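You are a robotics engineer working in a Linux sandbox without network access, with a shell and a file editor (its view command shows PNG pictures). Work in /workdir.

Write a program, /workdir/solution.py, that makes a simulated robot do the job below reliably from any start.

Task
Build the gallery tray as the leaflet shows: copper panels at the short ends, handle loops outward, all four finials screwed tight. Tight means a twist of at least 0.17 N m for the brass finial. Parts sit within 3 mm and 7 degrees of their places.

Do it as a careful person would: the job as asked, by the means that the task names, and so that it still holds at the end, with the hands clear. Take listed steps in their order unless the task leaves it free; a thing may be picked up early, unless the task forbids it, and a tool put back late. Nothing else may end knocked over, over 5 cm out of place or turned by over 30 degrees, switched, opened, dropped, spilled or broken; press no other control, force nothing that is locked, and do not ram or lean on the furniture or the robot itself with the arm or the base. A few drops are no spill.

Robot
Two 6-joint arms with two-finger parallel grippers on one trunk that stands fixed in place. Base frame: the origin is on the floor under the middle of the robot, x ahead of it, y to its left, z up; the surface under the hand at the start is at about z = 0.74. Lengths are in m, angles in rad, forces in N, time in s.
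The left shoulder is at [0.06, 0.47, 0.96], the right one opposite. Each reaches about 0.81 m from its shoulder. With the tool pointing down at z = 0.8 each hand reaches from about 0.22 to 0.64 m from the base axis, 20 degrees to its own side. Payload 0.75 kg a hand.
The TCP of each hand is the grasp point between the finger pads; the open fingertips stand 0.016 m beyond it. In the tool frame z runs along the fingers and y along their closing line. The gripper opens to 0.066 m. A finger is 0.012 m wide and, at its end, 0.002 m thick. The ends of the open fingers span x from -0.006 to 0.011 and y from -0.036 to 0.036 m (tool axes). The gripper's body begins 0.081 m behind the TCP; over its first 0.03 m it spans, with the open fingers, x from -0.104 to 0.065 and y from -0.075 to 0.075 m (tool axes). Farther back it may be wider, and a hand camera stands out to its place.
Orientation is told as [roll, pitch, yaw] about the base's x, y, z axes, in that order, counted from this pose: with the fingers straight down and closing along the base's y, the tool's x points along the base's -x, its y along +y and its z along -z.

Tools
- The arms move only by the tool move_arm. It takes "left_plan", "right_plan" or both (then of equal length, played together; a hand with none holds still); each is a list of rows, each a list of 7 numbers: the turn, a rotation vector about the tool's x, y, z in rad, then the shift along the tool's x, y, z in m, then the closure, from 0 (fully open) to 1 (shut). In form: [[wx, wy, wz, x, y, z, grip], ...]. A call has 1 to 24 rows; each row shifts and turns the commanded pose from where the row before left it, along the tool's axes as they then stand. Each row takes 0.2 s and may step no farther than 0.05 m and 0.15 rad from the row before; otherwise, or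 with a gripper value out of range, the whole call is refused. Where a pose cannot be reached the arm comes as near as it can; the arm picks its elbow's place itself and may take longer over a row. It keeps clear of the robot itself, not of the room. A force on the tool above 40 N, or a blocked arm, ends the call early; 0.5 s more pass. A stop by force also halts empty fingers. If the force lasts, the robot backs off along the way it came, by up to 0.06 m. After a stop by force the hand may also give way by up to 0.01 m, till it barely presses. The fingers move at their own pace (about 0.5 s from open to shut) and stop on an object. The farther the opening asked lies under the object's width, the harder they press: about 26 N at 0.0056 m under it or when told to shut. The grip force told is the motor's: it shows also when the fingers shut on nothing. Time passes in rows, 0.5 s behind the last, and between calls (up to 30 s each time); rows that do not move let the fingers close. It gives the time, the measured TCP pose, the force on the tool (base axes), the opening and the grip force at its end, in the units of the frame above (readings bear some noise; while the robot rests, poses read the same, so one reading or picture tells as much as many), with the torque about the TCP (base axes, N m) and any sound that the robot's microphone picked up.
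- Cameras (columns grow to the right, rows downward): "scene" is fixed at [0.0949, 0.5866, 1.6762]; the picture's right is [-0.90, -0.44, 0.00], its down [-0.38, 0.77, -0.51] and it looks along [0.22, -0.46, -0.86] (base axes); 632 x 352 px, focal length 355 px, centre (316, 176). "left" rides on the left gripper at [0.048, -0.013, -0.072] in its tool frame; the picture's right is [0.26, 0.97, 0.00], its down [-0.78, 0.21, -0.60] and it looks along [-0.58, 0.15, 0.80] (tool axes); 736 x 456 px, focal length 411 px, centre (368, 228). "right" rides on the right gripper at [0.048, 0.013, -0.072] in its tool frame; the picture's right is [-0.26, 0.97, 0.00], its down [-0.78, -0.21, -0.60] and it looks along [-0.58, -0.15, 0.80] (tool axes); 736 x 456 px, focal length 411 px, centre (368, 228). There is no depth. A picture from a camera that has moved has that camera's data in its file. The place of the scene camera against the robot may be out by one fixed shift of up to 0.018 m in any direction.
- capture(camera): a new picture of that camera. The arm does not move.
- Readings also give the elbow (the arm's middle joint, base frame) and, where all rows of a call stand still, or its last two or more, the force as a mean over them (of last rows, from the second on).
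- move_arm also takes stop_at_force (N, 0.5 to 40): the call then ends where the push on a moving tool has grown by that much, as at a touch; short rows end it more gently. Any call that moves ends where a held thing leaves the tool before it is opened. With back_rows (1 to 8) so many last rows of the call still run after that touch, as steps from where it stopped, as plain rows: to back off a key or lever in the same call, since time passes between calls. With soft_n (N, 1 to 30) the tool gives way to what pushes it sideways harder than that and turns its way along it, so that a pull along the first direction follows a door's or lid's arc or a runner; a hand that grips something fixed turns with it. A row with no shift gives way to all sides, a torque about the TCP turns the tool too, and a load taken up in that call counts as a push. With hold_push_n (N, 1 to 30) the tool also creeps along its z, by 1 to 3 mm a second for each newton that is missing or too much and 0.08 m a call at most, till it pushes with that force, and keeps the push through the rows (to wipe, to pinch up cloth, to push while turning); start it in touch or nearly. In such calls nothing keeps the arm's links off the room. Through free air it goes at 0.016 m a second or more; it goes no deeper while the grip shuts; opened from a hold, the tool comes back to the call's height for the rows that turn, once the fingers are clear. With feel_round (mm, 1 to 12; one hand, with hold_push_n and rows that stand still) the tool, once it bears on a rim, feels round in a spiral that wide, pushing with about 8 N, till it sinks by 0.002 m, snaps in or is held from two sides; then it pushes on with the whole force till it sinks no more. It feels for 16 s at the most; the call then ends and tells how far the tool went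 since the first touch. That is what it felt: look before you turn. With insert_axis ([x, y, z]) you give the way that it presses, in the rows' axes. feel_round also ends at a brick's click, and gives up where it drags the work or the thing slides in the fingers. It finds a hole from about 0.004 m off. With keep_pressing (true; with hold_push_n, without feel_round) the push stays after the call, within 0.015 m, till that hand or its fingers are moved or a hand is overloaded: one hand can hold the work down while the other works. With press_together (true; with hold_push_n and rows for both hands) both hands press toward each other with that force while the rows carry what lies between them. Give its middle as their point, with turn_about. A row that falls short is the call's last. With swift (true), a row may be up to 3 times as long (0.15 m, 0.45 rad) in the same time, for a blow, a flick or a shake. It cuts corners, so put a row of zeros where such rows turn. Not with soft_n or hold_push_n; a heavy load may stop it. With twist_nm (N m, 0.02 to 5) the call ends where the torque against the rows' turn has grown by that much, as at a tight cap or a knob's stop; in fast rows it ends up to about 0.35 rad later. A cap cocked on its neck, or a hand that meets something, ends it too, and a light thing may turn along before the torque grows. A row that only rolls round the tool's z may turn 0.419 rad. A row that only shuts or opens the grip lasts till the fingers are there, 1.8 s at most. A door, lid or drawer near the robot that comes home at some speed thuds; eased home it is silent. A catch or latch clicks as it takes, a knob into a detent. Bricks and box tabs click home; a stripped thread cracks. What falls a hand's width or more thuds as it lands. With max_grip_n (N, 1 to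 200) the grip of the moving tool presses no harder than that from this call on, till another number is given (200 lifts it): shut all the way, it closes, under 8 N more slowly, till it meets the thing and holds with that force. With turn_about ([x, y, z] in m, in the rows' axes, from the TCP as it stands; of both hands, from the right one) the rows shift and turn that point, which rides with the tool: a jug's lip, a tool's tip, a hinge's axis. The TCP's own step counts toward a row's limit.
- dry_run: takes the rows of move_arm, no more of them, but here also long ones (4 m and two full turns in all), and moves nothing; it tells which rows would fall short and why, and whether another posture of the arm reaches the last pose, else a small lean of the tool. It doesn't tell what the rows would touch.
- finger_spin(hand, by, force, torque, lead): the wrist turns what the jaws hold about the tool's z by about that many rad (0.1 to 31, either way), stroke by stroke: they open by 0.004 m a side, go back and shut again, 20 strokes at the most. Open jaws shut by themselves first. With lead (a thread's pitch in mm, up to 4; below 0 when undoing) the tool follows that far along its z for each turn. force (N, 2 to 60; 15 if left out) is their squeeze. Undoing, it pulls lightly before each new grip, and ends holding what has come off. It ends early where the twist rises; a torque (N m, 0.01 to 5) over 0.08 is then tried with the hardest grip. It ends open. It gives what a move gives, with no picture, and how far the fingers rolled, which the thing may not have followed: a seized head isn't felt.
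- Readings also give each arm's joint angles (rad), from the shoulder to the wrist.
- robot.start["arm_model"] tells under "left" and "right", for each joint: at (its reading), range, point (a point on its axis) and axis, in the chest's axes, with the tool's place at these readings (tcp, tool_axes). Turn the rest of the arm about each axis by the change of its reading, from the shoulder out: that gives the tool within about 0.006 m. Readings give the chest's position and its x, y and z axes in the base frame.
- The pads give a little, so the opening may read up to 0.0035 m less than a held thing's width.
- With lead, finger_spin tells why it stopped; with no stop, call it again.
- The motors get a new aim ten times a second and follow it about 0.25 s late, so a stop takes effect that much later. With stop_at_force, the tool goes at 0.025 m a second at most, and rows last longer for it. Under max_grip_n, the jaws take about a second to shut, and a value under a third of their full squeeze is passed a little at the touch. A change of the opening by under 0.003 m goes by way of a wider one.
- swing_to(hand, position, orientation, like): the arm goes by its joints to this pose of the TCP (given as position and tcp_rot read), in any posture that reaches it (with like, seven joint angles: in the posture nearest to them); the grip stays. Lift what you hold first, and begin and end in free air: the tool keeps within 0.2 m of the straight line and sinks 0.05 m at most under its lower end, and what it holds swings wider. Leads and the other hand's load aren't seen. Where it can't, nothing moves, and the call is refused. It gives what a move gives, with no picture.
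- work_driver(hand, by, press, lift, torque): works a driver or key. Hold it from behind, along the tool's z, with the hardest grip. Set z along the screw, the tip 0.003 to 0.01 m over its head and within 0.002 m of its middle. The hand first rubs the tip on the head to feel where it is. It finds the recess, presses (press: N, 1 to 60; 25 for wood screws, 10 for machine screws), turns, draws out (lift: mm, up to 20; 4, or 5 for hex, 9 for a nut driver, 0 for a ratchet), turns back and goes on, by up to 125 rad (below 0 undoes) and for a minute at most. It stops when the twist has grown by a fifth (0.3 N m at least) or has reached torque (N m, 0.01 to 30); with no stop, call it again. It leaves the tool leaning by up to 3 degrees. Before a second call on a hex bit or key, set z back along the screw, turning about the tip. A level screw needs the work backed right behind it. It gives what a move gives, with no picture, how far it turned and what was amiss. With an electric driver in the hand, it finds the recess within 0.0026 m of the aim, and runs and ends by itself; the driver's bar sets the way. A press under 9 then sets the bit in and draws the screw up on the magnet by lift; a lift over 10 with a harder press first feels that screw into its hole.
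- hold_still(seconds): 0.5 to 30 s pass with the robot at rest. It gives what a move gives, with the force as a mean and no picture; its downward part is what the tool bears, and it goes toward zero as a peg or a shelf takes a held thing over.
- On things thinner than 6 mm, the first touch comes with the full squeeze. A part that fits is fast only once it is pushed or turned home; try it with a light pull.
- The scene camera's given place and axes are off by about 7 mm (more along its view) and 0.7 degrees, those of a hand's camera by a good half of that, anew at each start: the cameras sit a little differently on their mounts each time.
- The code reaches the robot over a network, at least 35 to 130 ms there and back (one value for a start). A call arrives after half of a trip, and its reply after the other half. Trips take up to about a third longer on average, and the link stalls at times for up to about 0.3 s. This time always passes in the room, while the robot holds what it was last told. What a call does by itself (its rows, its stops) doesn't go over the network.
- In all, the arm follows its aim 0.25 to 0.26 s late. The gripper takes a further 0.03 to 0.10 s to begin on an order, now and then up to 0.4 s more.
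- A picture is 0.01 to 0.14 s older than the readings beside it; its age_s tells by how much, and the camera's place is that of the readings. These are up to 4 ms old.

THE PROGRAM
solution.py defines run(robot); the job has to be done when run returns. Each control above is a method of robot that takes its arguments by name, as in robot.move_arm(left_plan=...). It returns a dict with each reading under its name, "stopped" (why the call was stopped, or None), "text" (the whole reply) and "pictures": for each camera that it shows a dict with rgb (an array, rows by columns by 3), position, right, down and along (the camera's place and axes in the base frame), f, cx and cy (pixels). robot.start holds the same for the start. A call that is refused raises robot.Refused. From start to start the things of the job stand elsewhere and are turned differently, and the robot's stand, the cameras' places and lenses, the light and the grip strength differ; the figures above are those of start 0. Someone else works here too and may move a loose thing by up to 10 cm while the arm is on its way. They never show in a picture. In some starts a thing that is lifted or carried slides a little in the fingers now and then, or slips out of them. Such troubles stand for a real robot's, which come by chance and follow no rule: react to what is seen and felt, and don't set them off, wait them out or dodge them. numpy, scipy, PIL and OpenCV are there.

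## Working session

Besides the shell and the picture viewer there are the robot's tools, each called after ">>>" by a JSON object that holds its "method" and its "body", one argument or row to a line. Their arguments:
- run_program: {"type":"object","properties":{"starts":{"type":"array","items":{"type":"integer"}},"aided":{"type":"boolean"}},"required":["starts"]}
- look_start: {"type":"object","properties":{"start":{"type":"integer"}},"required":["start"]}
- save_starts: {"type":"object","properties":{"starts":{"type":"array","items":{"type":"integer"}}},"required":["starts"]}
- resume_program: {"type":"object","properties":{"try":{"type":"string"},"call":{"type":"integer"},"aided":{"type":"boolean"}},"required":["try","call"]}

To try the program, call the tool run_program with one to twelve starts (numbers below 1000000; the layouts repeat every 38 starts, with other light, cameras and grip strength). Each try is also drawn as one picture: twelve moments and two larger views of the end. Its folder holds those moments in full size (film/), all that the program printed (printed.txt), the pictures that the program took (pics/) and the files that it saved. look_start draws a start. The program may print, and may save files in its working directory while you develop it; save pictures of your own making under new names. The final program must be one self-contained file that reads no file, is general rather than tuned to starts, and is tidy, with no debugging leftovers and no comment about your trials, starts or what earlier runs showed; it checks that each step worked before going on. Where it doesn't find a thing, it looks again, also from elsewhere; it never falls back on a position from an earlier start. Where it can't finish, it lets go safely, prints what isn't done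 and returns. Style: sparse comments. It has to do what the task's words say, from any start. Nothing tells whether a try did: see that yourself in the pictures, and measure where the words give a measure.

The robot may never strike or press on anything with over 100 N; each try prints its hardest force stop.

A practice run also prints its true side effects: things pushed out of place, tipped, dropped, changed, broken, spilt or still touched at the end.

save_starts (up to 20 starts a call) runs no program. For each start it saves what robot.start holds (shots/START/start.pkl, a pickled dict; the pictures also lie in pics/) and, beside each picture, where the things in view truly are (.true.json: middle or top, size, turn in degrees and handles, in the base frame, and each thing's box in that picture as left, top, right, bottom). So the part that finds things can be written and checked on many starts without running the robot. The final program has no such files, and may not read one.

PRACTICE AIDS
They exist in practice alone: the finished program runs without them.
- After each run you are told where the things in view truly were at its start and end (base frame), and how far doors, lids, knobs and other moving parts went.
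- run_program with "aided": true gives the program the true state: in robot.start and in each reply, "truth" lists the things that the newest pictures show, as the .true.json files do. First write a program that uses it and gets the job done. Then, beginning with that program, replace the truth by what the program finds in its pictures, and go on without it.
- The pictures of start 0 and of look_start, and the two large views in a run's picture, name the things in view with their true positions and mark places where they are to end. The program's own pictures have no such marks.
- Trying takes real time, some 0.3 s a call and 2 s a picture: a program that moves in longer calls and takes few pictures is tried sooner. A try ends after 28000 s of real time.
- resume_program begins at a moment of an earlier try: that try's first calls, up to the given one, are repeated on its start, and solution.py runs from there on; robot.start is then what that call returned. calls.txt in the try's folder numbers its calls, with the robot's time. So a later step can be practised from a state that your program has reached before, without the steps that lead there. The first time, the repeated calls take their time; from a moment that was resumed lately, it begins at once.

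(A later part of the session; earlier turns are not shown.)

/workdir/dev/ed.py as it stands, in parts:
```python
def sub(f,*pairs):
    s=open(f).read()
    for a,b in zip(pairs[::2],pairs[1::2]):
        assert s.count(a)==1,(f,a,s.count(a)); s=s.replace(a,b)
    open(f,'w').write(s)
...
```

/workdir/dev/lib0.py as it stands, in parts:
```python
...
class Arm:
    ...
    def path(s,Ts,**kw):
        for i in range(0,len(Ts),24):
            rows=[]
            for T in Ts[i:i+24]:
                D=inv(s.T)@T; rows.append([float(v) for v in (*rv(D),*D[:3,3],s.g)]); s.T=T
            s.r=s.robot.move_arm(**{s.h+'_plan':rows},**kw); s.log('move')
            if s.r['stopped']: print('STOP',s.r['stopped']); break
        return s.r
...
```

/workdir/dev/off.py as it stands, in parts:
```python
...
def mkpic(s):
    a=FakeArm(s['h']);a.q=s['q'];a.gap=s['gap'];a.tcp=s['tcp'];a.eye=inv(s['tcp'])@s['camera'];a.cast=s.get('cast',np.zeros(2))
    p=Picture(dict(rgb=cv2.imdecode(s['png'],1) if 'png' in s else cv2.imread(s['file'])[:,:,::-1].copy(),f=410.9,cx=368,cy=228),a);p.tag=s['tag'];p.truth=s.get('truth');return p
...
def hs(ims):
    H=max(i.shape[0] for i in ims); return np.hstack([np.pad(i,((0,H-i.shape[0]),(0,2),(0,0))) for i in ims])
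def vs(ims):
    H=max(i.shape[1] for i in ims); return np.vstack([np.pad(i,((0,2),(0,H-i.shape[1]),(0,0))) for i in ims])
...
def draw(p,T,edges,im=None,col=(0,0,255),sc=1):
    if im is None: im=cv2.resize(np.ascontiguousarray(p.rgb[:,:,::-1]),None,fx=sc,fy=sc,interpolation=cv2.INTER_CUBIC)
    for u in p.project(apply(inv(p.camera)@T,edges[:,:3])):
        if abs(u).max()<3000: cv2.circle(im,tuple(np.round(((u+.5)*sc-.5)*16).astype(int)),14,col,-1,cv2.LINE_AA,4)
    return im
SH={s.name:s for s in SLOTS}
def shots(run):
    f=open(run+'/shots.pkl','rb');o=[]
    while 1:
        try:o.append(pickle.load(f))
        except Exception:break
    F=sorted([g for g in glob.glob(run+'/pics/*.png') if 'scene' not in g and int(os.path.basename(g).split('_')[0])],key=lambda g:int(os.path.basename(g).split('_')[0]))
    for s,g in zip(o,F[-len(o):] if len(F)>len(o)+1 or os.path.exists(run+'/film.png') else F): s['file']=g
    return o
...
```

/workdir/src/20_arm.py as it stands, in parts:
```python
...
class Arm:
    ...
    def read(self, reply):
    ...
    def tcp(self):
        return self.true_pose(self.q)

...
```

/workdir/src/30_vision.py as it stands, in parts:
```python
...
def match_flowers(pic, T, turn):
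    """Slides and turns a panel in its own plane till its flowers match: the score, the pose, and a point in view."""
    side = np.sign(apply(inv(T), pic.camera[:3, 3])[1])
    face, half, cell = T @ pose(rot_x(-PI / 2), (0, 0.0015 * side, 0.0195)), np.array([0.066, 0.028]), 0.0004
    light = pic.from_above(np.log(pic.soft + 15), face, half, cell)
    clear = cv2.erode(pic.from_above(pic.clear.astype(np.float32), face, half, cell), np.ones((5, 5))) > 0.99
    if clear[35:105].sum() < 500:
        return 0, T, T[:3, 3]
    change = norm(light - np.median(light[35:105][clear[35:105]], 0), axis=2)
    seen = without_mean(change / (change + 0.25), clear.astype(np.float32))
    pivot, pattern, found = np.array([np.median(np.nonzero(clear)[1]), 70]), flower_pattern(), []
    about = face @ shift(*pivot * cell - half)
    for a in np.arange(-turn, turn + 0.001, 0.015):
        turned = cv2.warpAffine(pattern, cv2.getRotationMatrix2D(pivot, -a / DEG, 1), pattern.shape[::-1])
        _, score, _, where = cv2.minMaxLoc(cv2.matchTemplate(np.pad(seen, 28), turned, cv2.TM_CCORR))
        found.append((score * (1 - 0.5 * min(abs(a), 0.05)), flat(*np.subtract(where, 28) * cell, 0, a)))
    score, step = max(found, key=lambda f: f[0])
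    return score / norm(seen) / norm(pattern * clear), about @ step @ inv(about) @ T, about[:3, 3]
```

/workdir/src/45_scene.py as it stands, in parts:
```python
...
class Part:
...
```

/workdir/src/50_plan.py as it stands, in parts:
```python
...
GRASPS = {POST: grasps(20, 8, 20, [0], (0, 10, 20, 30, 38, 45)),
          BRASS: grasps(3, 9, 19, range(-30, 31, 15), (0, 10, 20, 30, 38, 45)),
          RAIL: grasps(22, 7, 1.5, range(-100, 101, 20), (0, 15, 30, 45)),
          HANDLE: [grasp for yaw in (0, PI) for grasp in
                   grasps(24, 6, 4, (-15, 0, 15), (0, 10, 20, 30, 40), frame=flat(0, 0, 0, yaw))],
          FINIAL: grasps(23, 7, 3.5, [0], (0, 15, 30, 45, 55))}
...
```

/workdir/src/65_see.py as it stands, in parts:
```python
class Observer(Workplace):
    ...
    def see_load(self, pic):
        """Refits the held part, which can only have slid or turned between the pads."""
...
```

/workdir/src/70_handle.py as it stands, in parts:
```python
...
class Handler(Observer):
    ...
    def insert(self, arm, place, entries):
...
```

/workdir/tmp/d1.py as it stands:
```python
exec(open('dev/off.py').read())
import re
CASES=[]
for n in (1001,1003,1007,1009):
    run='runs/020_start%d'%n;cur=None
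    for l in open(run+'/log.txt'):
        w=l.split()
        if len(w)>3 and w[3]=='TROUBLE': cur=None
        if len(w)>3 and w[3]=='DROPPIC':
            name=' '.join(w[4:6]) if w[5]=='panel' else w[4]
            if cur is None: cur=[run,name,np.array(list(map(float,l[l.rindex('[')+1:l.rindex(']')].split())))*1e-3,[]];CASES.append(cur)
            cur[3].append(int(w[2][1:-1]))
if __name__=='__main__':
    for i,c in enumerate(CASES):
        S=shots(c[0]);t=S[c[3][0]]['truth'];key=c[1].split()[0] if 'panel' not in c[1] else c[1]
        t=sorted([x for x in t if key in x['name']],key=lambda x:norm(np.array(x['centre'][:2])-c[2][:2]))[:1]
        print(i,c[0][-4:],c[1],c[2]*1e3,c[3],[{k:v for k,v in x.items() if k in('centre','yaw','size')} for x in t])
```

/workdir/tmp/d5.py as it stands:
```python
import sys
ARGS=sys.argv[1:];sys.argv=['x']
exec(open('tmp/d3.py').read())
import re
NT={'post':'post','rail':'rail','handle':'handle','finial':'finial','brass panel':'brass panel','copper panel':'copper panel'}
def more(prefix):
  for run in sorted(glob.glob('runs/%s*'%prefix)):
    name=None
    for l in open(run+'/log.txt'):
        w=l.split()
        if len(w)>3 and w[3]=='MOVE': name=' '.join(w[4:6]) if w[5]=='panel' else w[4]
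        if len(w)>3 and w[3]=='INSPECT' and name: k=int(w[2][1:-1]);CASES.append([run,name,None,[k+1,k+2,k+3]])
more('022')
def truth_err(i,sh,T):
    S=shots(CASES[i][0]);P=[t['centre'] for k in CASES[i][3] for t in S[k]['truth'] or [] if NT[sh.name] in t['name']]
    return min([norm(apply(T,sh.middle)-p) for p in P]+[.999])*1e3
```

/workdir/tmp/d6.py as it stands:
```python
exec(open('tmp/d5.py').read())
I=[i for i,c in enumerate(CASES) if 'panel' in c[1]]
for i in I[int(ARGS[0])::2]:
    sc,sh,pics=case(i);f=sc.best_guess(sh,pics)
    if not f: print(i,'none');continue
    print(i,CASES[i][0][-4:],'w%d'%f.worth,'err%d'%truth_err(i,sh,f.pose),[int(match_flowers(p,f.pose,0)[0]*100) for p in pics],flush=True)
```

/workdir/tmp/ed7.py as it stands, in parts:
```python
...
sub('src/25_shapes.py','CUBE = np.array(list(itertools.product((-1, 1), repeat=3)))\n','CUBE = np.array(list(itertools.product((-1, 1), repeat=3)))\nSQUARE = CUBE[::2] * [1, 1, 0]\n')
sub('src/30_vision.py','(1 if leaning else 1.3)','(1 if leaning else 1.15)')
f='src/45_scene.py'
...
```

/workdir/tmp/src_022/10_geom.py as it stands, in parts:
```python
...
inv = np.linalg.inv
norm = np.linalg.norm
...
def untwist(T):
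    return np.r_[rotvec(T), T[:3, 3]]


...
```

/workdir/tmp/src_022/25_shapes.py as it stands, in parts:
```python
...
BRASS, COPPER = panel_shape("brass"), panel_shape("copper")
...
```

```bash
cd /workdir && cat src/70_handle.py; export OMP_NUM_THREADS=1; time python3 dev/mock.py 3 1 2>&1 | tail -20
```

```text
# ---------------------------------------------------------------- handling the parts

PITCH = 0.001
TIGHT = 0.27
# Each try at a seat: how widely the load sways, and how far it is set off along its length.
TRIES = [(1, 0), (1.3, 0), (1.3, 0.0015), (1.3, -0.0015), (2, 0), (1.5, 0.003), (1.5, -0.003), (2.5, 0)]
# How high over its seat a part has to find a stud, a shoulder or a groove.
ENTRIES = {POST: [0.065, 0.038], BRASS: [0.04], COPPER: [0.04], RAIL: [0.025, 0.0075], HANDLE: [0.016, 0.009],
           FINIAL: [0.012]}


class Handler(Observer):
    def take(self, move):
        arm, part, grasp = move.arm, move.part, move.grasp
        part.pose = part.pose @ move.turn

        def at(height=0):
            T = part.pose @ grasp.pose
            up = Z - T[2, 1] * T[:3, 1]
            return shift(*height * up / up[2]) @ T

        over = part.shape.heights(part.pose)[1] + 0.022 - at()[2, 3]
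        for _ in range(2):
            if part.slot is None:
                self.check_part(part, arm, at(), (part.middle + at()[:3, 3]) / 2)
            if not arm.reaches(at(), -0.003):
                raise Failed(f"the {part.shape.name} has to be taken another way")
            self.rise(arm)
            arm.spread(max(grasp.opening, 0.036))
            with arm.attempt(at()):
                self.travel(arm, hover(at(over)))
                arm.get_in_step()
                arm.ease(at(over + 0.015), 0.02)
                arm.ease(at(over + 0.006))
            if part.slot is not None or self.see_part(arm.look(), part, 0.002):
                break
        with arm.attempt(at()):
            arm.spread(grasp.opening)
            arm.ease(at(over))
            arm.move(at(-0.003 * grasp.edgewise), 0.006)
            log('    at grasp', untwist(inv(at()) @ arm.tcp) * 1e3, arm.force)
            if (arm.tcp - at())[2, 3] > 0.002:
                arm.move(at(-min(0.004, (arm.tcp - at())[2, 3])))
            if (arm.tcp - at())[2, 3] > 0.005:
                raise Failed(f"the fingers do not get down to the {part.shape.name}")
            arm.seize(part, grasp, part.pose)
        for leaning in self.scene.neighbours(part, part.pose, 0.003):
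            self.scene.lose(leaning)
        if part.shape in PANELS and abs(part.pose[2, 2]) > 0.98:
            self.see_taken_panel(arm.look())

    def hand_over(self, giver, move):
        """Passes a panel that is held by its edges to the other hand, which pinches it."""
        taker = move.arm
        T, turn = meeting(giver, taker, move.grasp, self.scene.boxes(move.part))
        self.rise(giver)
        self.travel(giver, T)
        giver.check_grip()
        self.see_load(giver.look())

        def at(height):
            return giver.tcp @ giver.hold @ turn @ shift(z=height) @ move.grasp.pose

        try:
            taker.spread(0.03)
            taker.follow(taker.arc(taker.tcp, at(0.1)))
            taker.get_in_step()
            for height in 0.05, 0.04, 0.03:
                taker.ease(at(height), 0.02)
            taker.look()  # DEV
            taker.move(at(0), 0.006)
            taker.seize(move.part, move.grasp, giver.tcp @ giver.hold @ turn)
        except Failed:
            self.withdraw(taker)
            self.put_back(giver)
            raise
        move.part.pose = move.place()
        self.withdraw(giver)

    def withdraw(self, arm):
        self.busy, arm.part = arm, None
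        arm.fingers(0.05)
        arm.move(arm.true_pose(arm.goal) @ shift(z=-0.08), 0.01)

    def put_back(self, arm):
        self.give(arm, self.scene.anchored(arm.part.pose))

    def carry(self, arm, to, on_tray):
        """Brings the held part over the pose to, by way of a pose that shows the tray; tells whether it is there."""
        scene = self.scene
        T = to @ inv(arm.hold)
        T = hover(T, T[2, 3] - arm.part.shape.heights(to)[0])
        self.rise(arm)
        arm.check_grip()
        boxes = scene.boxes(arm.part)

        def worth(P):
            view = View(arm, arm.motors(P))
            edges = facing(view, scene.tray, TRAY.edges[::3], boxes + arm.part.shape.solid(P @ arm.hold))
            across = 1 - edges[view.shows(apply(scene.tray, edges[:, :3])), 3:5] ** 2
            return min(across.sum(0).min(), 30) - 50 * apart(P, T)

        drawn_back = [shift(*rot_z(yaw_of(T)) @ X * d) @ T for d in (-0.04, 0.04, 0.08, 0.12, 0.16, 0.2, 0.25)]
        self.travel(arm, max([T] + [P for P in drawn_back if on_tray and free_cost(arm, P, boxes) < np.inf], key=worth))
        arm.check_grip()
        pic = arm.look()
        self.see_load(pic)
        return self.see_tray(pic, to)

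    def height_over(self, arm, to):
        middle = arm.part.shape.middle
        return (apply(arm.tcp @ arm.hold, middle) - apply(to, middle))[2]

    def thread(self, arm, place, entry, sway):
        """Lowers the load past an opening while the wrist sways it round; tells whether it went in."""
        T, end = place() @ inv(arm.hold), max(entry - 0.009, -0.002)
        poses, size = [], np.array([1 / HAND, 1 / HAND, 0.5 / max(0.02, arm.part.shape.half[0])]) * sway
        for k, height in enumerate(np.linspace(entry + 0.002, entry - 0.004, 14)):
            turn = rot(size * [np.cos(1.1 * k), np.sin(1.1 * k), np.sin(0.7 * k)])
            poses.append(shift(z=height) @ T @ shift(z=-HAND) @ pose(turn) @ shift(z=HAND))
        arm.follow(arm.line(poses[0], 0.004) + poses[1:] + arm.line(shift(z=end) @ T, 0.002, poses[-1]))
        height = self.height_over(arm, place())
        log('    thread', entry * 1e3, (height - entry) * 1e3, (arm.tcp - T)[:2, 3] * 1e3, arm.force)
        return height < entry - (0.0028 if arm.part.shape is FINIAL else 0.0045) and norm((arm.tcp - T)[:2, 3]) < 0.006

    def enter(self, arm, place, entries, sway):
        """Lines the load up with its seat and lowers it there; where it catches, it is lifted out again."""
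        def goal(height):
            return shift(z=height) @ place() @ inv(arm.hold)

        def sinks():
            for entry in entries:
                if not self.thread(arm, place, entry, sway):
                    return False
            if arm.part.shape is FINIAL:
                return True
            for height in [*np.arange(entry - 0.016, 0.004, -0.013), -0.002]:
                arm.move(goal(height), 0.004)
                log('    sink', height * 1e3, self.height_over(arm, place()) * 1e3, (arm.tcp - goal(0))[:2, 3] * 1e3, arm.force)
                if self.height_over(arm, place()) > height + (0.0055 if height < 0 else 0.004 if arm.part.shape in PANELS else 0.007):
                    return False
            return True

        arm.ease(goal(entries[0] + 0.018))
        arm.ease(goal(entries[0] + 0.012))
        arm.check_grip()
        pic = arm.look()
        self.see_load(pic)
        if self.see_tray(pic, goal(0)) is False and self.scene.over_tray(place()[:3, 3]):
            self.line_up(arm, place)
            return False
        if self.height_over(arm, place()) < entries[0] + 0.008:
            arm.move(goal(entries[0] + 0.018))
        arm.ease(goal(entries[0] + 0.006))
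        if sinks():
            return True
        arm.move(goal(entries[0] + 0.028), 0.008)
        return False

    def line_up(self, arm, place):
        on_tray = self.scene.over_tray(place()[:3, 3])
        if not self.carry(arm, place(), on_tray) and on_tray:
            self.find_tray(arm)
        T = place() @ inv(arm.hold)
        T = hover(T, T[2, 3] - arm.part.shape.heights(place())[0])
        if apart(T, arm.tcp) > 0.01:
            self.travel(arm, T)

    def give(self, arm, place, slot=None):
        part, shape, target = arm.part, arm.part.shape, place()
        with arm.attempt(target @ arm.grasp.pose):
            self.line_up(arm, place)
            if slot is not None or shape in PANELS and abs(target[2, 2]) > 0.98 and shape.heights(target)[0] > TABLE + 0.005:
                entries = [0.0475, 0.038] if shape is POST and not slot[0, 3] else ENTRIES[shape]
                self.insert(arm, place, entries if self.scene.over_tray(target[:3, 3]) else [0.01])
            else:
                arm.move(shift(z=-0.001) @ place() @ inv(arm.hold), 0.006)
        log('    seated', self.height_over(arm, place()) * 1e3, (arm.tcp @ arm.hold - place())[:2, 3] * 1e3, arm.force)
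        arm.check_grip()
        if shape is FINIAL and slot is not None:
            part.tight = self.screw(arm, slot, 0.0068)
        part.pose = place()
        arm.release()
        if slot is not None:
            self.check_seat(part, arm, slot)

    def insert(self, arm, place, entries):
        shape = arm.part.shape
        for sway, aside in TRIES:
            if self.enter(arm, lambda: place() @ shift(aside), entries, sway * (0.0013 if shape in (POST, RAIL) else 0.001)):
                return
            if aside < 0:
                self.line_up(arm, place)
        raise Failed(f"the {shape.name} does not go in")

    def check_seat(self, part, arm, slot):
        scene, part.slot = self.scene, None
        try:
            self.check_part(part, arm, arm.tcp, 0.8 * part.middle + 0.2 * scene.tray[:3, 3], 0.23, 0.002)
            if norm(part.middle - apply(scene.tray @ slot, part.shape.middle)) > 0.004:
                raise Failed(f"the {part.shape.name} does not sit in its place")
        except Failed:
            scene.lose(part)
            raise
        part.pose, part.slot = scene.tray @ slot, slot

    def pull_tray(self, step):
        """Slides the tray by a part that sits on its middle line; tells whether there was one to hold."""
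        scene, options = self.scene, [(np.inf, None)]
        for part in scene.riders():
            lever = (part.middle - scene.tray[:3, 3]) * [1, 1, 0]
            if part.slot is not None and norm(np.cross(lever, step)) < 0.01 * norm(step):
                planner = Planner(scene, self.arms, part.shape)
                move = planner.move(part, planner.source(part), [planner.place(shift(*step) @ part.pose, [])])
                options.append((move.cost + DETOUR * (lever @ step < 0), move))
        _, move = min(options, key=first)
        if not move:
            return False
        arm = move.arm
        log('PULL', step * 1e3, move.part.shape.name, move.cost, arm.name)
        self.find_tray(arm)
        self.take(move)
        before = arm.tcp
        try:
            arm.drag(step)
        finally:
            scene.move_tray(flat(*arm.tcp[:2, 3], 0, yaw_of(arm.tcp @ inv(before))) @ shift(*-before[:2, 3]) @ scene.tray)
            arm.release()
        log('    pulled', (arm.tcp - before)[:3, 3] * 1e3, yaw_of(arm.tcp @ inv(before)) * 1e3)
        self.find_tray(arm)
        return True

    def slide(self, move):
        """Slides a part with the tips of the shut fingers."""
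        _, part, arm, touch, step = move

        def at(height=0):
            return shift(z=height) @ part.pose @ touch

        self.check_part(part, arm, at(), part.middle, 0.2 + 0.7 * part.shape.half[0])
        arm.spread(0)
        with arm.attempt(at()):
            self.travel(arm, hover(at(0.02)))
            arm.get_in_step()
            for height in 0.032, 0.023, 0.015:
                arm.ease(at(height), 0.02)
            arm.move(at(), 0.003)
            before = arm.tcp
            log('    pressed', (arm.tcp - at())[:3, 3] * 1e3, arm.force)
            arm.move(shift(*step) @ at(), 0.005)
        log('    slid', (arm.tcp - at())[:3, 3] * 1e3, arm.force)
        part.pose = shift(*(arm.tcp - before)[:2, 3]) @ part.pose
        arm.move(shift(z=0.008) @ arm.tcp, 0.002)
        if part.shape is RAIL:
            self.check_part(part, arm, arm.tcp, part.middle, 0.3, 0.012)
        else:
            self.scene.lose(part)

    def regrip(self, arm, slot, height, start):
        """Lets go of a finial, winds the wrist back to start and lines up anew; tells how high the finial stands."""
        arm.fingers(0.036)
        arm.move(shift(z=0.012) @ arm.true_pose(arm.goal))
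        if not arm.in_step:
            arm.get_in_step()
        arm.roll(start - arm.goal[5])
        pic = arm.look()
        self.see_tray(pic, self.scene.tray @ slot)
        T = shift(z=height) @ self.scene.tray @ slot
        fit = refit(pic, T, facing(pic, T, FINIAL.edges, FINIAL.solid(T)), T, np.array([3, 3, 0.01, 0.7, 0.7, 3]) * MM)
        log('    finial', fit.match, fit.x[3:] * 1e3, (height + fit.x[5]) * 1e3)
        if fit.match > 0.3:
            height, T = np.clip(height + fit.x[5] / 2, 0, 0.008), fit.pose
        T = tool([*T[:2, 3], TABLE + FLOOR + slot[2, 3] + height + 0.021], yaw_of(arm.true_pose(arm.goal)) + PI)
        T = T @ shift(-0.0012)
        arm.ease(shift(z=0.005) @ T)
        for _ in range(3):
            arm.ease(T)
            if apart(arm.tcp, T) < 0.002:
                break
        arm.spread(0)
        return height

    def tighten(self, arm):
        """Turns on in small steps with the full grip; tells whether the twist came up."""
        twists = [0]
        while arm.goal[5] < 1.5:
            stopped = arm.roll(0.08 if twists[-1] > 0.13 else 0.15, max_grip_n=200)
            twists.append(arm.twist)
            log('    tighten', arm.q[5], (arm.goal - arm.q)[5] * 1e3, arm.twist, arm.force, arm.gap * 1e3)
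            if stopped or not arm.holds():
                break
            if np.mean(twists[-2:]) > TIGHT:
                return True
        return False

    def screw(self, arm, slot, height):
        """Runs the held finial down its thread in light strokes, then tightens it; tells whether it is tight."""
        down = tight = False
        for stroke in range(18):
            try:
                if stroke or not -0.0005 < arm.hold[0, 3] < 0.0035:
                    height = self.regrip(arm, slot, height, -1 if down else -2.85)
                start = arm.q[5]
                if down:
                    tight, stopped = self.tighten(arm), False
                else:
                    stopped = arm.roll(2.85 - arm.goal[5], twist_nm=0.08, max_grip_n=9)
                    log('    stroke', arm.q[5], arm.twist, arm.force, arm.gap * 1e3, (arm.tcp - self.scene.tray @ slot)[:3, 3] * 1e3)
            except Failed as trouble:
                log('    SCREW TROUBLE', trouble)
                continue
            if tight or not arm.holds():
                break
            height = max(0, height - PITCH * (arm.q[5] - start) / 2 / PI)
            down = not down and height < (0.0025 if stopped else 0.0001)
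        arm.spread(arm.gap + 0.004)
        arm.roll(0, max_grip_n=200)
        return tight

    def fasten(self, part):
        """Screws down a finial that stands on its stud."""
        planner = Planner(self.scene, self.arms, FINIAL)
        seat = planner.place(part.pose, self.scene.boxes(part), part.slot)
        move = planner.move(part, seat, [seat])
        log_move(self, move)
        self.find_tray(move.arm)
        self.take(move)
        part.tight = self.screw(move.arm, part.slot, 0.003)
        move.arm.release()
        self.check_seat(part, move.arm, part.slot)
post 0.4 l t0; post 0.4 l t0; post 0.5 l t-10; post 0.6 l t10; post 0.9 l t20; post> 3.6 l t0; post 0.4 r t0; bras 1.1 l t-30; bras 0.1 l t0; bras 0.1 l t0; bras 0.1 l t0; copp> 3.6 l t0; copp 0.5 r t-10; copp 0.1 l t0; rail 0.7 r t15; PULL [44.75 -4.7  -0.  ] rail 1.1099913183111743 left
rail 4.5 slide r [ 60 -40] @207,53; rail 0.5 r t0; hand 0.2 r t0; hand> 3.7 r t-10; hand 0.1 l t-10; fini 0.5 r t0; fini 1.1 r t0; fini> 4.5 r t15; fini 0.5 l t0; fini> 3.9 r t15; fini 0.6 l t0; 
calls 726 rows 3598 pics 159 [True, True, True, True]
post 0.5 l t0; post 1.0 r t20; post 2.5 l t-30; post 2.8 l t-30; post> 3.8 l t10; post 0.6 r t10; post> 4.9 l t30; post 0.4 r t0; bras> 3.7 l t20; bras 0.1 r t0; bras> 4.7 l t20; bras 1.2 r t20; bras> 3.7 l t20; bras 0.1 r t0; bras 0.6 l t20; copp> 5.7 l t20; copp 2.1 r t20; copp 0.6 l t20; rail 0.5 r t0; rail 6.8 slide r [ -15 -120] @605,-65; rail 1.7 r t15; hand 0.7 r t-10; hand 1.5 r t-30; PULL [-59.99   1.05   0.  ] rail 0.47688484285319843 right
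PULL [ 1.05 59.99  0.  ] handle 0.23993099789656677 left
fini 0.5 r t0; fini 0.6 r t0; fini> 5.1 r t15; fini 1.2 l t0; fini> 5.2 r t0; fini 1.2 l t0; 
calls 833 rows 4103 pics 176 [True, True, True, True]
real	1m3.443s
user	1m3.307s
sys	0m0.111s
```

```bash
cd /workdir && export OMP_NUM_THREADS=1; (timeout 560 python3 tmp/d6.py 0 > tmp/o0.txt 2>&1 &  timeout 560 python3 tmp/d6.py 1 > tmp/o1.txt 2>&1; wait); sort -n tmp/o0.txt tmp/o1.txt | paste - - | column -t -s$'\t'; cat dev/off.py; cat tmp/d3.py | head -40
```

```text
import pickle,sys,glob,os
exec(''.join(open(f).read() for f in sorted(glob.glob('/workdir/src/*.py'))))
np.set_printoptions(precision=2, suppress=True, linewidth=200)
class FakeArm:
    def __init__(s,name): s.name=name; s.side=1 if name=='left' else -1
    def true_pose(s,q): return s.tcp
    lens=410.9,np.array([367.5,227.5]),np.array([736,456])
def mkpic(s):
    a=FakeArm(s['h']);a.q=s['q'];a.gap=s['gap'];a.tcp=s['tcp'];a.eye=inv(s['tcp'])@s['camera'];a.cast=s.get('cast',np.zeros(2))
    p=Picture(dict(rgb=cv2.imdecode(s['png'],1) if 'png' in s else cv2.imread(s['file'])[:,:,::-1].copy(),f=410.9,cx=368,cy=228),a);p.tag=s['tag'];p.truth=s.get('truth');return p
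def rect(p,F,half,cell,step=0.005):
    im=np.ascontiguousarray(p.from_above(p.rgb,F,half,cell)[:,:,::-1]); o=im.copy()
    for ax in (0,1):
        n=int(half[ax]/step)
        for k in range(-n,n+1):
            c=int(round((k*step+half[ax])/cell))
            if ax==0: cv2.line(o,(c,0),(c,9999),(0,0,255),1); cv2.putText(im,'%g'%round(k*step*1e3,1),(c+1,10),0,.35,(255,255,0),1);cv2.putText(o,'%g'%round(k*step*1e3,1),(c+1,10),0,.35,(255,255,0),1)
            else: cv2.line(o,(0,c),(9999,c),(0,0,255),1); cv2.putText(im,'%g'%round(k*step*1e3,1),(0,c-1),0,.35,(255,255,0),1);cv2.putText(o,'%g'%round(k*step*1e3,1),(0,c-1),0,.35,(255,255,0),1)
    return cv2.addWeighted(im,.7,o,.3,0)
def hs(ims):
    H=max(i.shape[0] for i in ims); return np.hstack([np.pad(i,((0,H-i.shape[0]),(0,2),(0,0))) for i in ims])
def vs(ims):
    H=max(i.shape[1] for i in ims); return np.vstack([np.pad(i,((0,2),(0,H-i.shape[1]),(0,0))) for i in ims])
def ray(p,uv): d=p.camera[:3,:3]@np.r_[(np.array(uv)-p.centre)/p.f,1]; return p.camera[:3,3],d/norm(d)
def tri(obs):
    A=np.zeros((3,3));b=np.zeros(3)
    for p,uv in obs:
        o,d=ray(p,uv);M=np.eye(3)-np.outer(d,d);A+=M;b+=M@o
    X=np.linalg.solve(A,b);return X,[norm(np.cross(X-ray(p,uv)[0],ray(p,uv)[1]))*1e3 for p,uv in obs]
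def onz(p,uv,z): o,d=ray(p,uv); return o+d*(z-o[2])/d[2]
def calls(run):
    f=open(run+'/calls.pkl','rb');o=[]
    while 1:
        try:o.append(pickle.load(f))
        except Exception:return o
class FakeRobot:
    def __init__(s,start): s.start=start
def draw(p,T,edges,im=None,col=(0,0,255),sc=1):
    if im is None: im=cv2.resize(np.ascontiguousarray(p.rgb[:,:,::-1]),None,fx=sc,fy=sc,interpolation=cv2.INTER_CUBIC)
    for u in p.project(apply(inv(p.camera)@T,edges[:,:3])):
        if abs(u).max()<3000: cv2.circle(im,tuple(np.round(((u+.5)*sc-.5)*16).astype(int)),14,col,-1,cv2.LINE_AA,4)
    return im
SH={s.name:s for s in SLOTS}
def shots(run):
    f=open(run+'/shots.pkl','rb');o=[]
    while 1:
        try:o.append(pickle.load(f))
        except Exception:break
    F=sorted([g for g in glob.glob(run+'/pics/*.png') if 'scene' not in g and int(os.path.basename(g).split('_')[0])],key=lambda g:int(os.path.basename(g).split('_')[0]))
    for s,g in zip(o,F[-len(o):] if len(F)>len(o)+1 or os.path.exists(run+'/film.png') else F): s['file']=g
    return o
def log(*a): print(*a)
def load(run):
    d=pickle.load(open(run+'/scene.pkl','rb'));R=FakeRobot(pickle.load(open(run+'/calls.pkl','rb')));arms=[Arm(R,'left'),Arm(R,'right')]
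    for i,a in enumerate(arms): a.calibrate(d['x'][18*i:18*i+18])
    sc=Scene(d['tray']);sc.leaflet=d['leaflet'];sc.rack=d['rack']
    for n,T,s in d['parts']: sc.parts.append(Part(SH[n],T));sc.parts[-1].score=s;sc.footing=np.vstack([sc.footing,apply(T,SH[n].corners)])
    return arms,sc
def top(sc,truth=(),k=400):
    im=np.full((int(.7*k),int(1.4*k),3),255,np.uint8);px=lambda P:np.c_[(.7-P[:,1])*k,(.82-P[:,0])*k].astype(np.int32);C=grid(*[(-1000,1000)]*3)
    def bx(b,col): cv2.polylines(im,[cv2.convexHull(px(apply(b[0],C*b[1])))],True,col,1)
    for b in PLATFORM+sc.rack+TRAY.solid(sc.tray): bx(b,(90,90,90))
    T,h=sc.leaflet;cv2.polylines(im,[px(apply(T,[(-.1,h[1],-.1),(-.1,-h[1],-.1),(-.1,-h[1],.2),(-.1,h[1],.2)]))],True,(200,0,200),1)
    for p in sc.parts:
        for b in p.shape.solid(p.pose): bx(b,{'steel':(255,0,0),'brass':(0,160,200),'copper':(0,0,255),'wood':(0,60,100)}[p.shape.colour])
        cv2.putText(im,'%.1f'%getattr(p,'score',0),tuple(px(p.middle[None])[0]+[5,-3]),0,.3,(0,0,0),1)
    for t in truth: cv2.circle(im,tuple(px(np.array([t['centre']]))[0]),2,(0,200,0),-1)
    return im
def state(run,call=None):
    run='runs/'+run;R=FakeRobot(pickle.load(open(run+'/calls.pkl','rb')));b=Builder(R)
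    call=call or max(int(g.split('_')[-1][:-4]) for g in glob.glob(run+'/state_*'))
    d=pickle.load(open('%s/state_%d.pkl'%(run,call),'rb'));sc=b.scene=Scene(d['tray']);sc.leaflet,sc.rack,sc.footing=d['leaflet'],d['rack'],d['footing']
    for i,a in enumerate(b.arms): a.calibrate(d['x'][18*i:18*i+18])
    sc.rack_slots=d.get('rack_slots',[])
    for n,T,k in d['parts']: sc.parts.append(Part(SH[n],T));sc.parts[-1].slot=None if k is None else SLOTS[SH[n]][k]
    return b
__name__='x';exec(open('tmp/d1.py').read())
for r,n,ps in [('018_start1','brass panel',[101,102]),('018_start13','copper panel',[117,169]),('018_start15','finial',[192,193]),('018_start20','copper panel',[138,139]),('020_start20','post',[44,45]),('020_start20','post',[108,109]),('020_start20','post',[124,125]),('020_start107','post',[47,54]),('020_start81','post',[55,56]),('020_start98','post',[75,76]),('020_start98','post',[94,95]),('020_start1003','post',[44,46]),('018_start1','post',[56,57]),('018_start13','post',[55,56]),('018_start15','post',[44,46]),('018_start13','handle',[221,222])]:
    CASES.append(['runs/'+r,n,None,ps])
def case(i):
    run,name,pt,ps=CASES[i];S=shots(run);_,sc=load(run);W,P=S[ps[0]]['scene'];sc.tray=W;sc.leaflet=(sc.leaflet[0]@shift(z=sc.leaflet[1][2]-.15),np.r_[sc.leaflet[1][:2],.15]);sc.parts=[Part(SH[n],T) for n,T,_ in P]
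    for p,(n,T,seated) in zip(sc.parts,P):
        if seated: p.slot=min(SLOTS[p.shape],key=lambda S:norm(apply(W@S,p.shape.middle)-p.middle))
    return sc,SH[name],[mkpic(S[k]) for k in ps[:3]]
if 'd3' in sys.argv[0]:
  ims=[]
  for i in eval(sys.argv[1]):
    sc,sh,pics=case(i);t=time.time()
    H={p:sc.hint(p,sh) for p in pics}
    for k in range(int(os.environ.get('R',1))):
      if k and fits:
        for p in pics: H[p]=H[p]*~p.covered(sh.solid(fits[0].pose))
      fits=sorted(filter(None,[find_tumbled(sh,r,l,H,sc.boxes()) for r in sc.rests(sh) for l in (0,1)]),key=lambda f:-f.worth)
    if not fits: print(i,'none');continue
    f=fits[0];m=apply(f.pose,sh.middle)
    print(i,sh.name,'%.2f %.2f %d'%(f.match,f.seen,f.worth),m*1e3,np.abs(f.pose[2,:3]),'low %.1f'%(sh.heights(f.pose)[0]*1e3),[int(g.worth) for g in fits[1:]],'%.1fs'%(time.time()-t))
    for p in pics[:2]:
        e=facing(p,f.pose,sh.edges,sh.solid(f.pose));c=p.pixels(m);r=int(max(40,sh.half.max()*1.3/.26*411));im=cv2.getRectSubPix(draw(p,f.pose,e[::2]),(2*r,2*r),tuple(c.tolist()));im=cv2.resize(im,(185,185),interpolation=cv2.INTER_AREA);cv2.putText(im,str(i),(3,15),0,.5,(0,255,255),1);ims.append(im)
  cv2.imwrite('tmp/a.png',vs([hs(ims[i:i+8]) for i in range(0,len(ims),8)]))bash: column: command not found
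```

```bash
cd /workdir && sort -n tmp/o0.txt tmp/o1.txt | paste - - - 
```

```text
0 1001 w270 err4 [30, 32, 7]	1 1001 w282 err1 [5, 25, 29]	2 1001 w358 err2 [61, 54, 63]
3 1001 w364 err2 [7, 28, 35]	10 1003 w427 err3 [11, 35, 33]	11 1003 w240 err4 [57, 62, 56]
12 1003 w369 err3 [5, 31, 34]	20 1007 w313 err2 [53, 52, 50]	21 1007 w120 err2 [16, 18, 16]
22 1007 w439 err2 [71, 63, 62]	23 1007 w210 err3 [12, 28, 26]	30 1009 w307 err3 [31, 50, 19]
31 1009 w344 err3 [63, 60, 63]	32 1009 w406 err4 [43, 45, 31]	33 1009 w484 err4 [59, 52, 52]
41 art1 w362 err1 [34, 46]	42 rt13 w151 err3 [49, 36]	44 rt20 w361 err8 [50, 46]
58 1028 w108 err2 [54, 53, 22]	59 1028 w286 err1 [26, 31, 20]	60 1028 w176 err2 [56, 56, 47]
61 1028 w289 err1 [62, 57, 37]	62 1028 w180 err3 [45, 53, 40]	63 1028 w160 err5 [41, 44, 31]
64 1028 w227 err2 [59, 53, 26]	65 1028 w312 err1 [57, 54, 22]	66 1028 w339 err1 [60, 57, 22]
67 1028 w356 err1 [61, 56, 19]	68 1028 w366 err1 [62, 56, 27]	69 1028 w342 err1 [62, 70, 21]
70 1028 w180 err1 [58, 56, 39]	71 1028 w50 err4 [48, 30, 25]	72 1028 w188 err1 [65, 56, 64]
73 1028 w68 err1 [66, 50, 0]	75 1032 w502 err8 [41, 52, 33]	76 1032 w307 err5 [54, 56, 65]
77 1032 w169 err3 [61, 52, 62]	78 1032 w282 err4 [63, 58, 68]	79 1032 w177 err4 [59, 54, 65]
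80 1032 w21 err342 [3, 0, 21]	81 1032 w24 err9 [0, 47, 0]	82 1032 w312 err4 [60, 58, 67]
83 1032 w304 err4 [70, 70, 53]	84 1032 w335 err4 [57, 69, 65]	86 1039 w127 err1 [45, 54, 26]
87 1039 w66 err3 [62, 8, 0]	88 1039 w31 err21 [11, 20, 6]	89 1039 w78 err5 [41, 8, 0]
90 1039 w16 err23 [15, 14, 9]	91 1039 w11 err30 [29, 11, 0]	92 1039 w8 err24 [11, 14, 7]
93 1039 w78 err4 [47, 8, 0]	94 1039 w16 err24 [3713, 3, 0]	95 none
96 1039 w21 err19 [53, 0, 32]	97 1039 w20 err19 [15, 17, 10]	98 1039 w31 err10 [23, 20, 12]
99 1041 w193 err4 [63, 54, 66]	100 1041 w475 err4 [68, 71, 69]	101 1041 w273 err2 [35, 44, 8]
102 1041 w526 err3 [6, 32, 49]	103 1041 w474 err5 [8, 47, 44]	
```

```bash
cd /workdir && export OMP_NUM_THREADS=1; cat dev/hooks.py dev/e17.py dev/ed.py; cat tmp/f3.py | head -30
```

```text
# ---- dev hooks
import pickle, os, time, sys, re
np.set_printoptions(precision=1, suppress=True, linewidth=200)
_LOGF = open('log.txt', 'a', buffering=1)
CALLS = []; NOW = [0, 0]
def log(*a): print('[%d %ds p%d]' % (len(CALLS), NOW[0], NOW[1] - 1), *[('%.3g' % v if isinstance(v, (float, np.floating)) else v) for v in a], file=_LOGF)
class Rec:
    def __init__(s, robot):
        s._r = robot; s.start = robot.start; s.Refused = robot.Refused; s.f = open('calls.pkl', 'wb'); s.n = 0
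        pickle.dump(robot.start, s.f)
    def __getattr__(s, k):
        def f(**kw):
            try: r = getattr(s._r, k)(**kw)
            except s.Refused as e:
                pickle.dump((k, kw, str(e)), s.f); s.f.flush(); log('REFUSED', k, e); raise
            c = dict(r); c['pictures'] = {n: {a: b for a, b in p.items() if a != 'rgb'} for n, p in r['pictures'].items()}
            CALLS.append(k); pickle.dump((k, kw, c), s.f); s.f.flush(); NOW[0] = r.get('time') or NOW[0]
            if r.get('truth'): s.truth = r['truth']
            ex = {a: b for a, b in c.items() if not a.startswith(('left_', 'right_', 'chest', 'left joints', 'right joints')) and a not in ('pictures', 'truth', 'text', 'time', 'taken', 'stops so far') and b}
            if ex: log('  reply', k, ex)
            return r
        return f
_SHOTF = open('shots.pkl', 'wb'); _look = Arm.look
def _shot(arm):
    p = _look(arm); NOW[1] += 1
    pickle.dump(dict(tag=sys._getframe(1).f_code.co_name, h=arm.name, call=len(CALLS), camera=p.camera, tcp=p.tcp, gap=p.gap, q=p.q, hold=arm.hold, held=arm.part and arm.part.shape.name, truth=arm.robot.__dict__.get('truth'),
                     scene=JOB and JOB[0].scene and (JOB[0].scene.tray, [(q.shape.name, q.pose, q.slot is not None) for q in JOB[0].scene.parts if q is not arm.part])), _SHOTF); _SHOTF.flush(); return p
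Arm.look = _shot
JOB = []; _init = Workplace.__init__
def _init2(self, robot): JOB.append(self); _init(self, Rec(robot))
Workplace.__init__ = _init2
def save_state(b):
    sc=b.scene
    pickle.dump(dict(tray=sc.tray,leaflet=sc.leaflet,rack=sc.rack,leads=sc.leads,held=[a.part is not None for a in b.arms],footing=sc.footing,x=b.calx,mounts=[a.mount for a in b.arms],busy=b.arms.index(b.busy),
        parts=[(p.shape.name,p.pose,None if p.slot is None else [S is p.slot for S in SLOTS[p.shape]].index(True)) for p in sc.parts]),open('state_%d.pkl'%len(CALLS),'wb'))
def load_state(b,f):
    d=pickle.load(open(f,'rb'));sc=b.scene=Scene(d['tray']);sc.leaflet,sc.rack,sc.footing,b.calx=d['leaflet'],d['rack'],d['footing'],d['x'];SH={s.name:s for s in SLOTS}
    for i,a in enumerate(b.arms): a.mount=d['mounts'][i];a.calibrate(d['x'][18*i:18*i+18]);a.get_in_step()
    b.busy=b.arms[d['busy']];sc.leads=d.get('leads',[]) or [d['last']]*(d.get('last') is not None)
    for n,T,k in d['parts']: sc.parts.append(Part(SH[n],T));sc.parts[-1].slot=None if k is None else SLOTS[SH[n]][k]
def log_move(b,m):
    if m.cost==np.inf: log('NOMOVE',m.part.shape.name,m.part.middle*1e3)
    elif isinstance(m,Slide): log('MOVE',m.part.shape.name,m.cost,m.arm.name,m.part.middle*1e3,'SLIDE',(m.part.pose@m.touch)[:3,2]*10,m.touch[:3,3]*1e3,m.step*1e3)
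    else: g=m.grasp;log('MOVE',m.part.shape.name,m.cost,m.arm.name,m.part.middle*1e3,m.place()[:3,3]*1e3,'t%d x%d w%d/%d'%(g.tilt,g.x,g.width*1e3,g.opening*1e3),'EDGE' if g.edgewise else 'RELAY'*(m.slot is None))
START=int(os.getcwd().split('start')[-1].split('_')[0]) if 'start' in os.getcwd() else 0
def resume(robot, run, call):
    first = pickle.load(open('/workdir/runs/%s/calls.pkl' % run, 'rb'))
    robot.start = {**first, **robot.start, 'pictures': first['pictures'], 'arm_model': first['arm_model']}
    b = Builder(robot); load_state(b, '/workdir/runs/%s/state_%d.pkl' % (run, call)); return b

DROP = [None]; _send = Arm.send
def _send2(arm, aims):
    if DROP[0] is None or not arm.part: return _send(arm, aims)
    P = np.array([arm.aim[:3, 3]] + [T[:3, 3] for T in aims]); s = np.cumsum(norm(np.diff(P, axis=0), axis=1))
    if s[-1] < DROP[0]: DROP[0] -= s[-1]; return _send(arm, aims)
    k = int((s >= DROP[0]).argmax()); DROP[0] = None; rows = []
    for i, T in enumerate(aims[:k + 2]):
        rows.append([*untwist(inv(arm.aim) @ T).tolist(), 1.0 if i < k else float(1 - (arm.gap + 0.005) / OPEN)]); arm.aim = T
    arm.robot.move_arm(**{arm.name + '_plan': rows[:24]}); arm.read(arm.robot.move_arm(**{arm.name + '_plan': [[0] * 6 + [1]]}))
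    log('DEVDROP', arm.part.shape.name, arm.tcp[:3, 3] * 1e3)
    arm.lose_step(); arm.trim = np.zeros(6); raise Failed('dev drop')
Arm.send = _send2
def mem():
    import resource; return int(resource.getrusage(resource.RUSAGE_SELF).ru_maxrss / 1024), int(time.process_time())

def emulate_drops(b):
    rng = np.random.default_rng(START); _take = b.take; left = [7]
    def take(m):
        DROP[0] = None; _take(m)
        if left[0] and m.part.slot is None and not m.grasp.edgewise and rng.random() < (0.45 if m.part.shape in PANELS else 0.2):
            left[0] -= 1; DROP[0] = rng.uniform(0.09, 0.3)
    b.take = take
_run = run; _init3 = Builder.__init__
def _init4(b, robot):
    _init3(b, robot)
    if 1000 <= START < 2000: emulate_drops(b)
Builder.__init__ = _init4
def run(robot):
    import traceback
    try: _run(robot)
    except Exception: log('CRASH', traceback.format_exc())
    b = JOB[0]
    log('END', {s.name: len(b.scene.open_slots(s)) for s in SLOTS if b.scene.open_slots(s)}, sum(p.tight for p in b.scene.parts), mem())
def sub(f,*pairs):
    s=open(f).read()
    for a,b in zip(pairs[::2],pairs[1::2]):
        assert s.count(a)==1,(f,a,s.count(a)); s=s.replace(a,b)
    open(f,'w').write(s)
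def cut(f,a,b,new):
    s=open(f).read();i=s.index(a);j=s.index(b,i+1) if b else len(s);open(f,'w').write(s[:i]+new+s[j:])
import glob,re,sys
import numpy as np
np.set_printoptions(precision=1,suppress=True,linewidth=200)
V=lambda l,k=-1:np.array(list(map(float,re.findall(r'\[([^\]]*)\]',l)[k].split())))
R=[];G=[];K=[]
for run in sorted(glob.glob('runs/02[02]_*')):
    L=open(run+'/log.txt').read().split('\n');sh=None;g=None
    for i,l in enumerate(L):
        w=l.split()
        if len(w)<4: continue
        if w[3]=='MOVE': sh=w[4];t0=' t0 ' in l;g=None
        if w[3]=='PULL': sh=None
        if w[3]=='gap' and sh=='finial' and t0: g=V(l)
        if w[3]=='load' and g is not None: R.append((g[3],V(l)[3]));g=None
        if w[3]=='stroke': G.append(float(l.split(']')[2].split()[0]))
        if w[3]=='sink' and w[4]=='24' and sh in('brass','copper'): K.append((float(w[5]),any('seated' in x for x in L[i:i+5])))
R=np.array(sorted(R));print(R.T);print(np.sort(G)[:20],len(G));K=np.array(K);print(np.sort(K[K[:,1]>0,0])[-12:],np.sort(K[K[:,1]==0,0]))
```

```bash
cd /workdir && export OMP_NUM_THREADS=1; python3 - <<'E'
import sys;sys.path.insert(0,'dev')
from ed import *
sub('src/30_vision.py','score / norm(seen) / norm(pattern * clear)','score / norm(seen) / max(5, norm(pattern * clear))')
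E
cat > tmp/g1.py <<'E'
exec(open('dev/off.py').read())
out=[]
def log(*a): out.append(a)
runs=sorted(glob.glob('runs/022*'))[int(sys.argv[1])::2]
for run in runs:
    S=shots(run);o=[]
    for k,s in enumerate(S):
        if s['held'] and 'panel' in s['held'] and s['tag'] in('carry','enter') and s['gap']<0.01:
            p=mkpic(s);a=p.arm;a.part=Part(SH[s['held']],None);a.hold=s['hold'];a.grasp=GRASPS[BRASS][0]
            Observer.see_load(None,p);d=untwist(inv(s['hold'])@a.hold)*1e3
            o.append((k,out[-1][1],d))
    print(run[-8:],len(o),'min score %.2f'%min(x[1] for x in o),[(k,int(sc*100),int(d[1]),round(d[3],1),round(d[5],1)) for k,sc,d in o if abs(d[1])>70 or norm(d[3:])>3 or sc<.225],flush=True)
E
(python3 tmp/g1.py 0 & python3 tmp/g1.py 1; wait) 2>&1 | sed 's/np.float64//g'
```

```text
tart1028 4 min score 0.27 [(121, 58, 0, (-0.4), (-4.8))]
tart1039 6 min score 0.54 [(86, 58, 0, (0.0), (-3.6))]
tart1032 24 min score 0.23 [(181, 40, -74, (0.8), (-3.9))]
start115 20 min score 0.50 []
tart1041 16 min score 0.23 []
start119 16 min score 0.50 []
start117 14 min score 0.32 []
start128 16 min score 0.20 [(98, 20, 0, (0.0), (0.0))]
start122 13 min score 0.30 [(127, 46, -360, (7.8), (2.4))]
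start136 12 min score 0.47 []
start150 14 min score 0.51 []
start139 43 min score 0.25 [(88, 50, -285, (6.3), (1.3)), (94, 25, -179, (4.7), (3.8)), (95, 24, -285, (7.1), (5.7)), (96, 24, -360, (8.6), (7.6)), (97, 38, -419, (9.1), (10.2)), (98, 31, -435, (9.2), (10.8)), (99, 32, -360, (8.2), (7.4)), (100, 35, -450, (9.4), (11.0)), (101, 32, -435, (9.2), (10.8)), (102, 39, -420, (8.9), (10.5)), (103, 37, -420, (8.9), (10.5)), (104, 38, -420, (8.5), (11.2)), (105, 34, -419, (9.1), (11.1)), (106, 39, -420, (8.5), (11.2)), (107, 38, -420, (8.5), (11.2)), (108, 38, -450, (7.9), (13.8)), (109, 39, -420, (7.5), (12.5)), (110, 37, -420, (7.3), (12.8)), (111, 35, -480, (8.2), (14.6)), (112, 35, -435, (7.5), (14.0)), (113, 41, -434, (7.5), (14.0)), (114, 36, -435, (7.5), (14.0)), (115, 48, -480, (8.4), (14.3)), (140, 56, -285, (6.4), (1.8)), (150, 36, 29, (-3.8), (0.6)), (159, 52, -360, (8.3), (2.1))]
```

```bash
cd /workdir && export OMP_NUM_THREADS=1; cat > tmp/g2.py <<'E'
exec(open('dev/off.py').read())
def log(*a): pass
ims=[]
for r,k in [('022_start122',127),('022_start139',88),('022_start139',104),('022_start139',140),('022_start139',159),('022_start128',98)]:
    s=shots('runs/'+r)[k];p=mkpic(s);a=p.arm;a.part=Part(SH[s['held']],None);a.hold=s['hold'];a.grasp=GRASPS[BRASS][0]
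    im=draw(p,p.tcp@a.hold,BRASS.edges);Observer.see_load(None,p);im=draw(p,p.tcp@a.hold,BRASS.edges,im,(0,255,0));ims.append(im[:,170:570])
cv2.imwrite('tmp/a.png',vs([hs(ims[:3]),hs(ims[3:])]))
E
python3 tmp/g2.py; grep -n "p12[6-9]\]" runs/022_start122/log.txt | cut -c1-170 | grep -v ease
```

```text
312:[473 742s p126]     load 0.508 [-0.   0.  -0.   0.4  0.  -0.4]
313:[473 742s p126]     tray 182 0.871 [ 0.1 -0.2 -0.2  0.1 -0.1  0.1] [1.  0.9 1.2 0.  0.1 0.2]
315:[475 747s p126]     thread 40 -8.03 [-0.5 -1.6] [-0.7  0.9  3.4]
316:[476 748s p126]     sink 24 26.2 [ 0.1 -1.8] [-2.   0.8  5.2]
317:[477 750s p126]     sink 11 18.7 [ 0.7 -2.2] [-5.   4.5 20.3]
320:[481 753s p127]     load 0.416 [  -0.  -300.    -0.     7.1    0.     0.8]
321:[481 753s p127]     tray 192 0.906 [ 0.1  0.  -0.2 -0.   0.3  0. ] [1.  0.9 1.2 0.  0.1 0.1]
323:[483 759s p127]     thread 40 -9.8 [-1.3  0.4] [-0.4 -0.3 -0.1]
324:[484 760s p127]     sink 24 24.6 [-0.7  0.4] [0.4 0.2 0.2]
325:[485 762s p127]     sink 11 14 [-0.1 -0.1] [ 0.8 -0.2  4.2]
326:[486 763s p127]     sink -2 1.14 [ 0.5 -0.2] [0.8 0.7 5.7]
327:[486 763s p127]     seated 1.14 [ 0.5 -0.3] [0.8 0.7 5.7]
328:[490 767s p128]     tray 431 0.865 [ 0.2 -0.7  0.7 -0.1 -0.1  0.3] [0.9 0.8 0.7 0.  0.1 0.1]
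329:[490 767s p128]     part 132 0.746 0.94 [ 0.  -0.  -1.5 -0.4 -0.5 -0.1]
330:[490 767s p128] MOVE rail 0.678 left [523.6 111.7 744.3] [432.4  46.6 790.2] t15 x-20 w22/36 
331:[492 772s p129]     part 89 0.742 0.963 [-0.  -0.  -1.   0.3 -0.7 -0.2]
```

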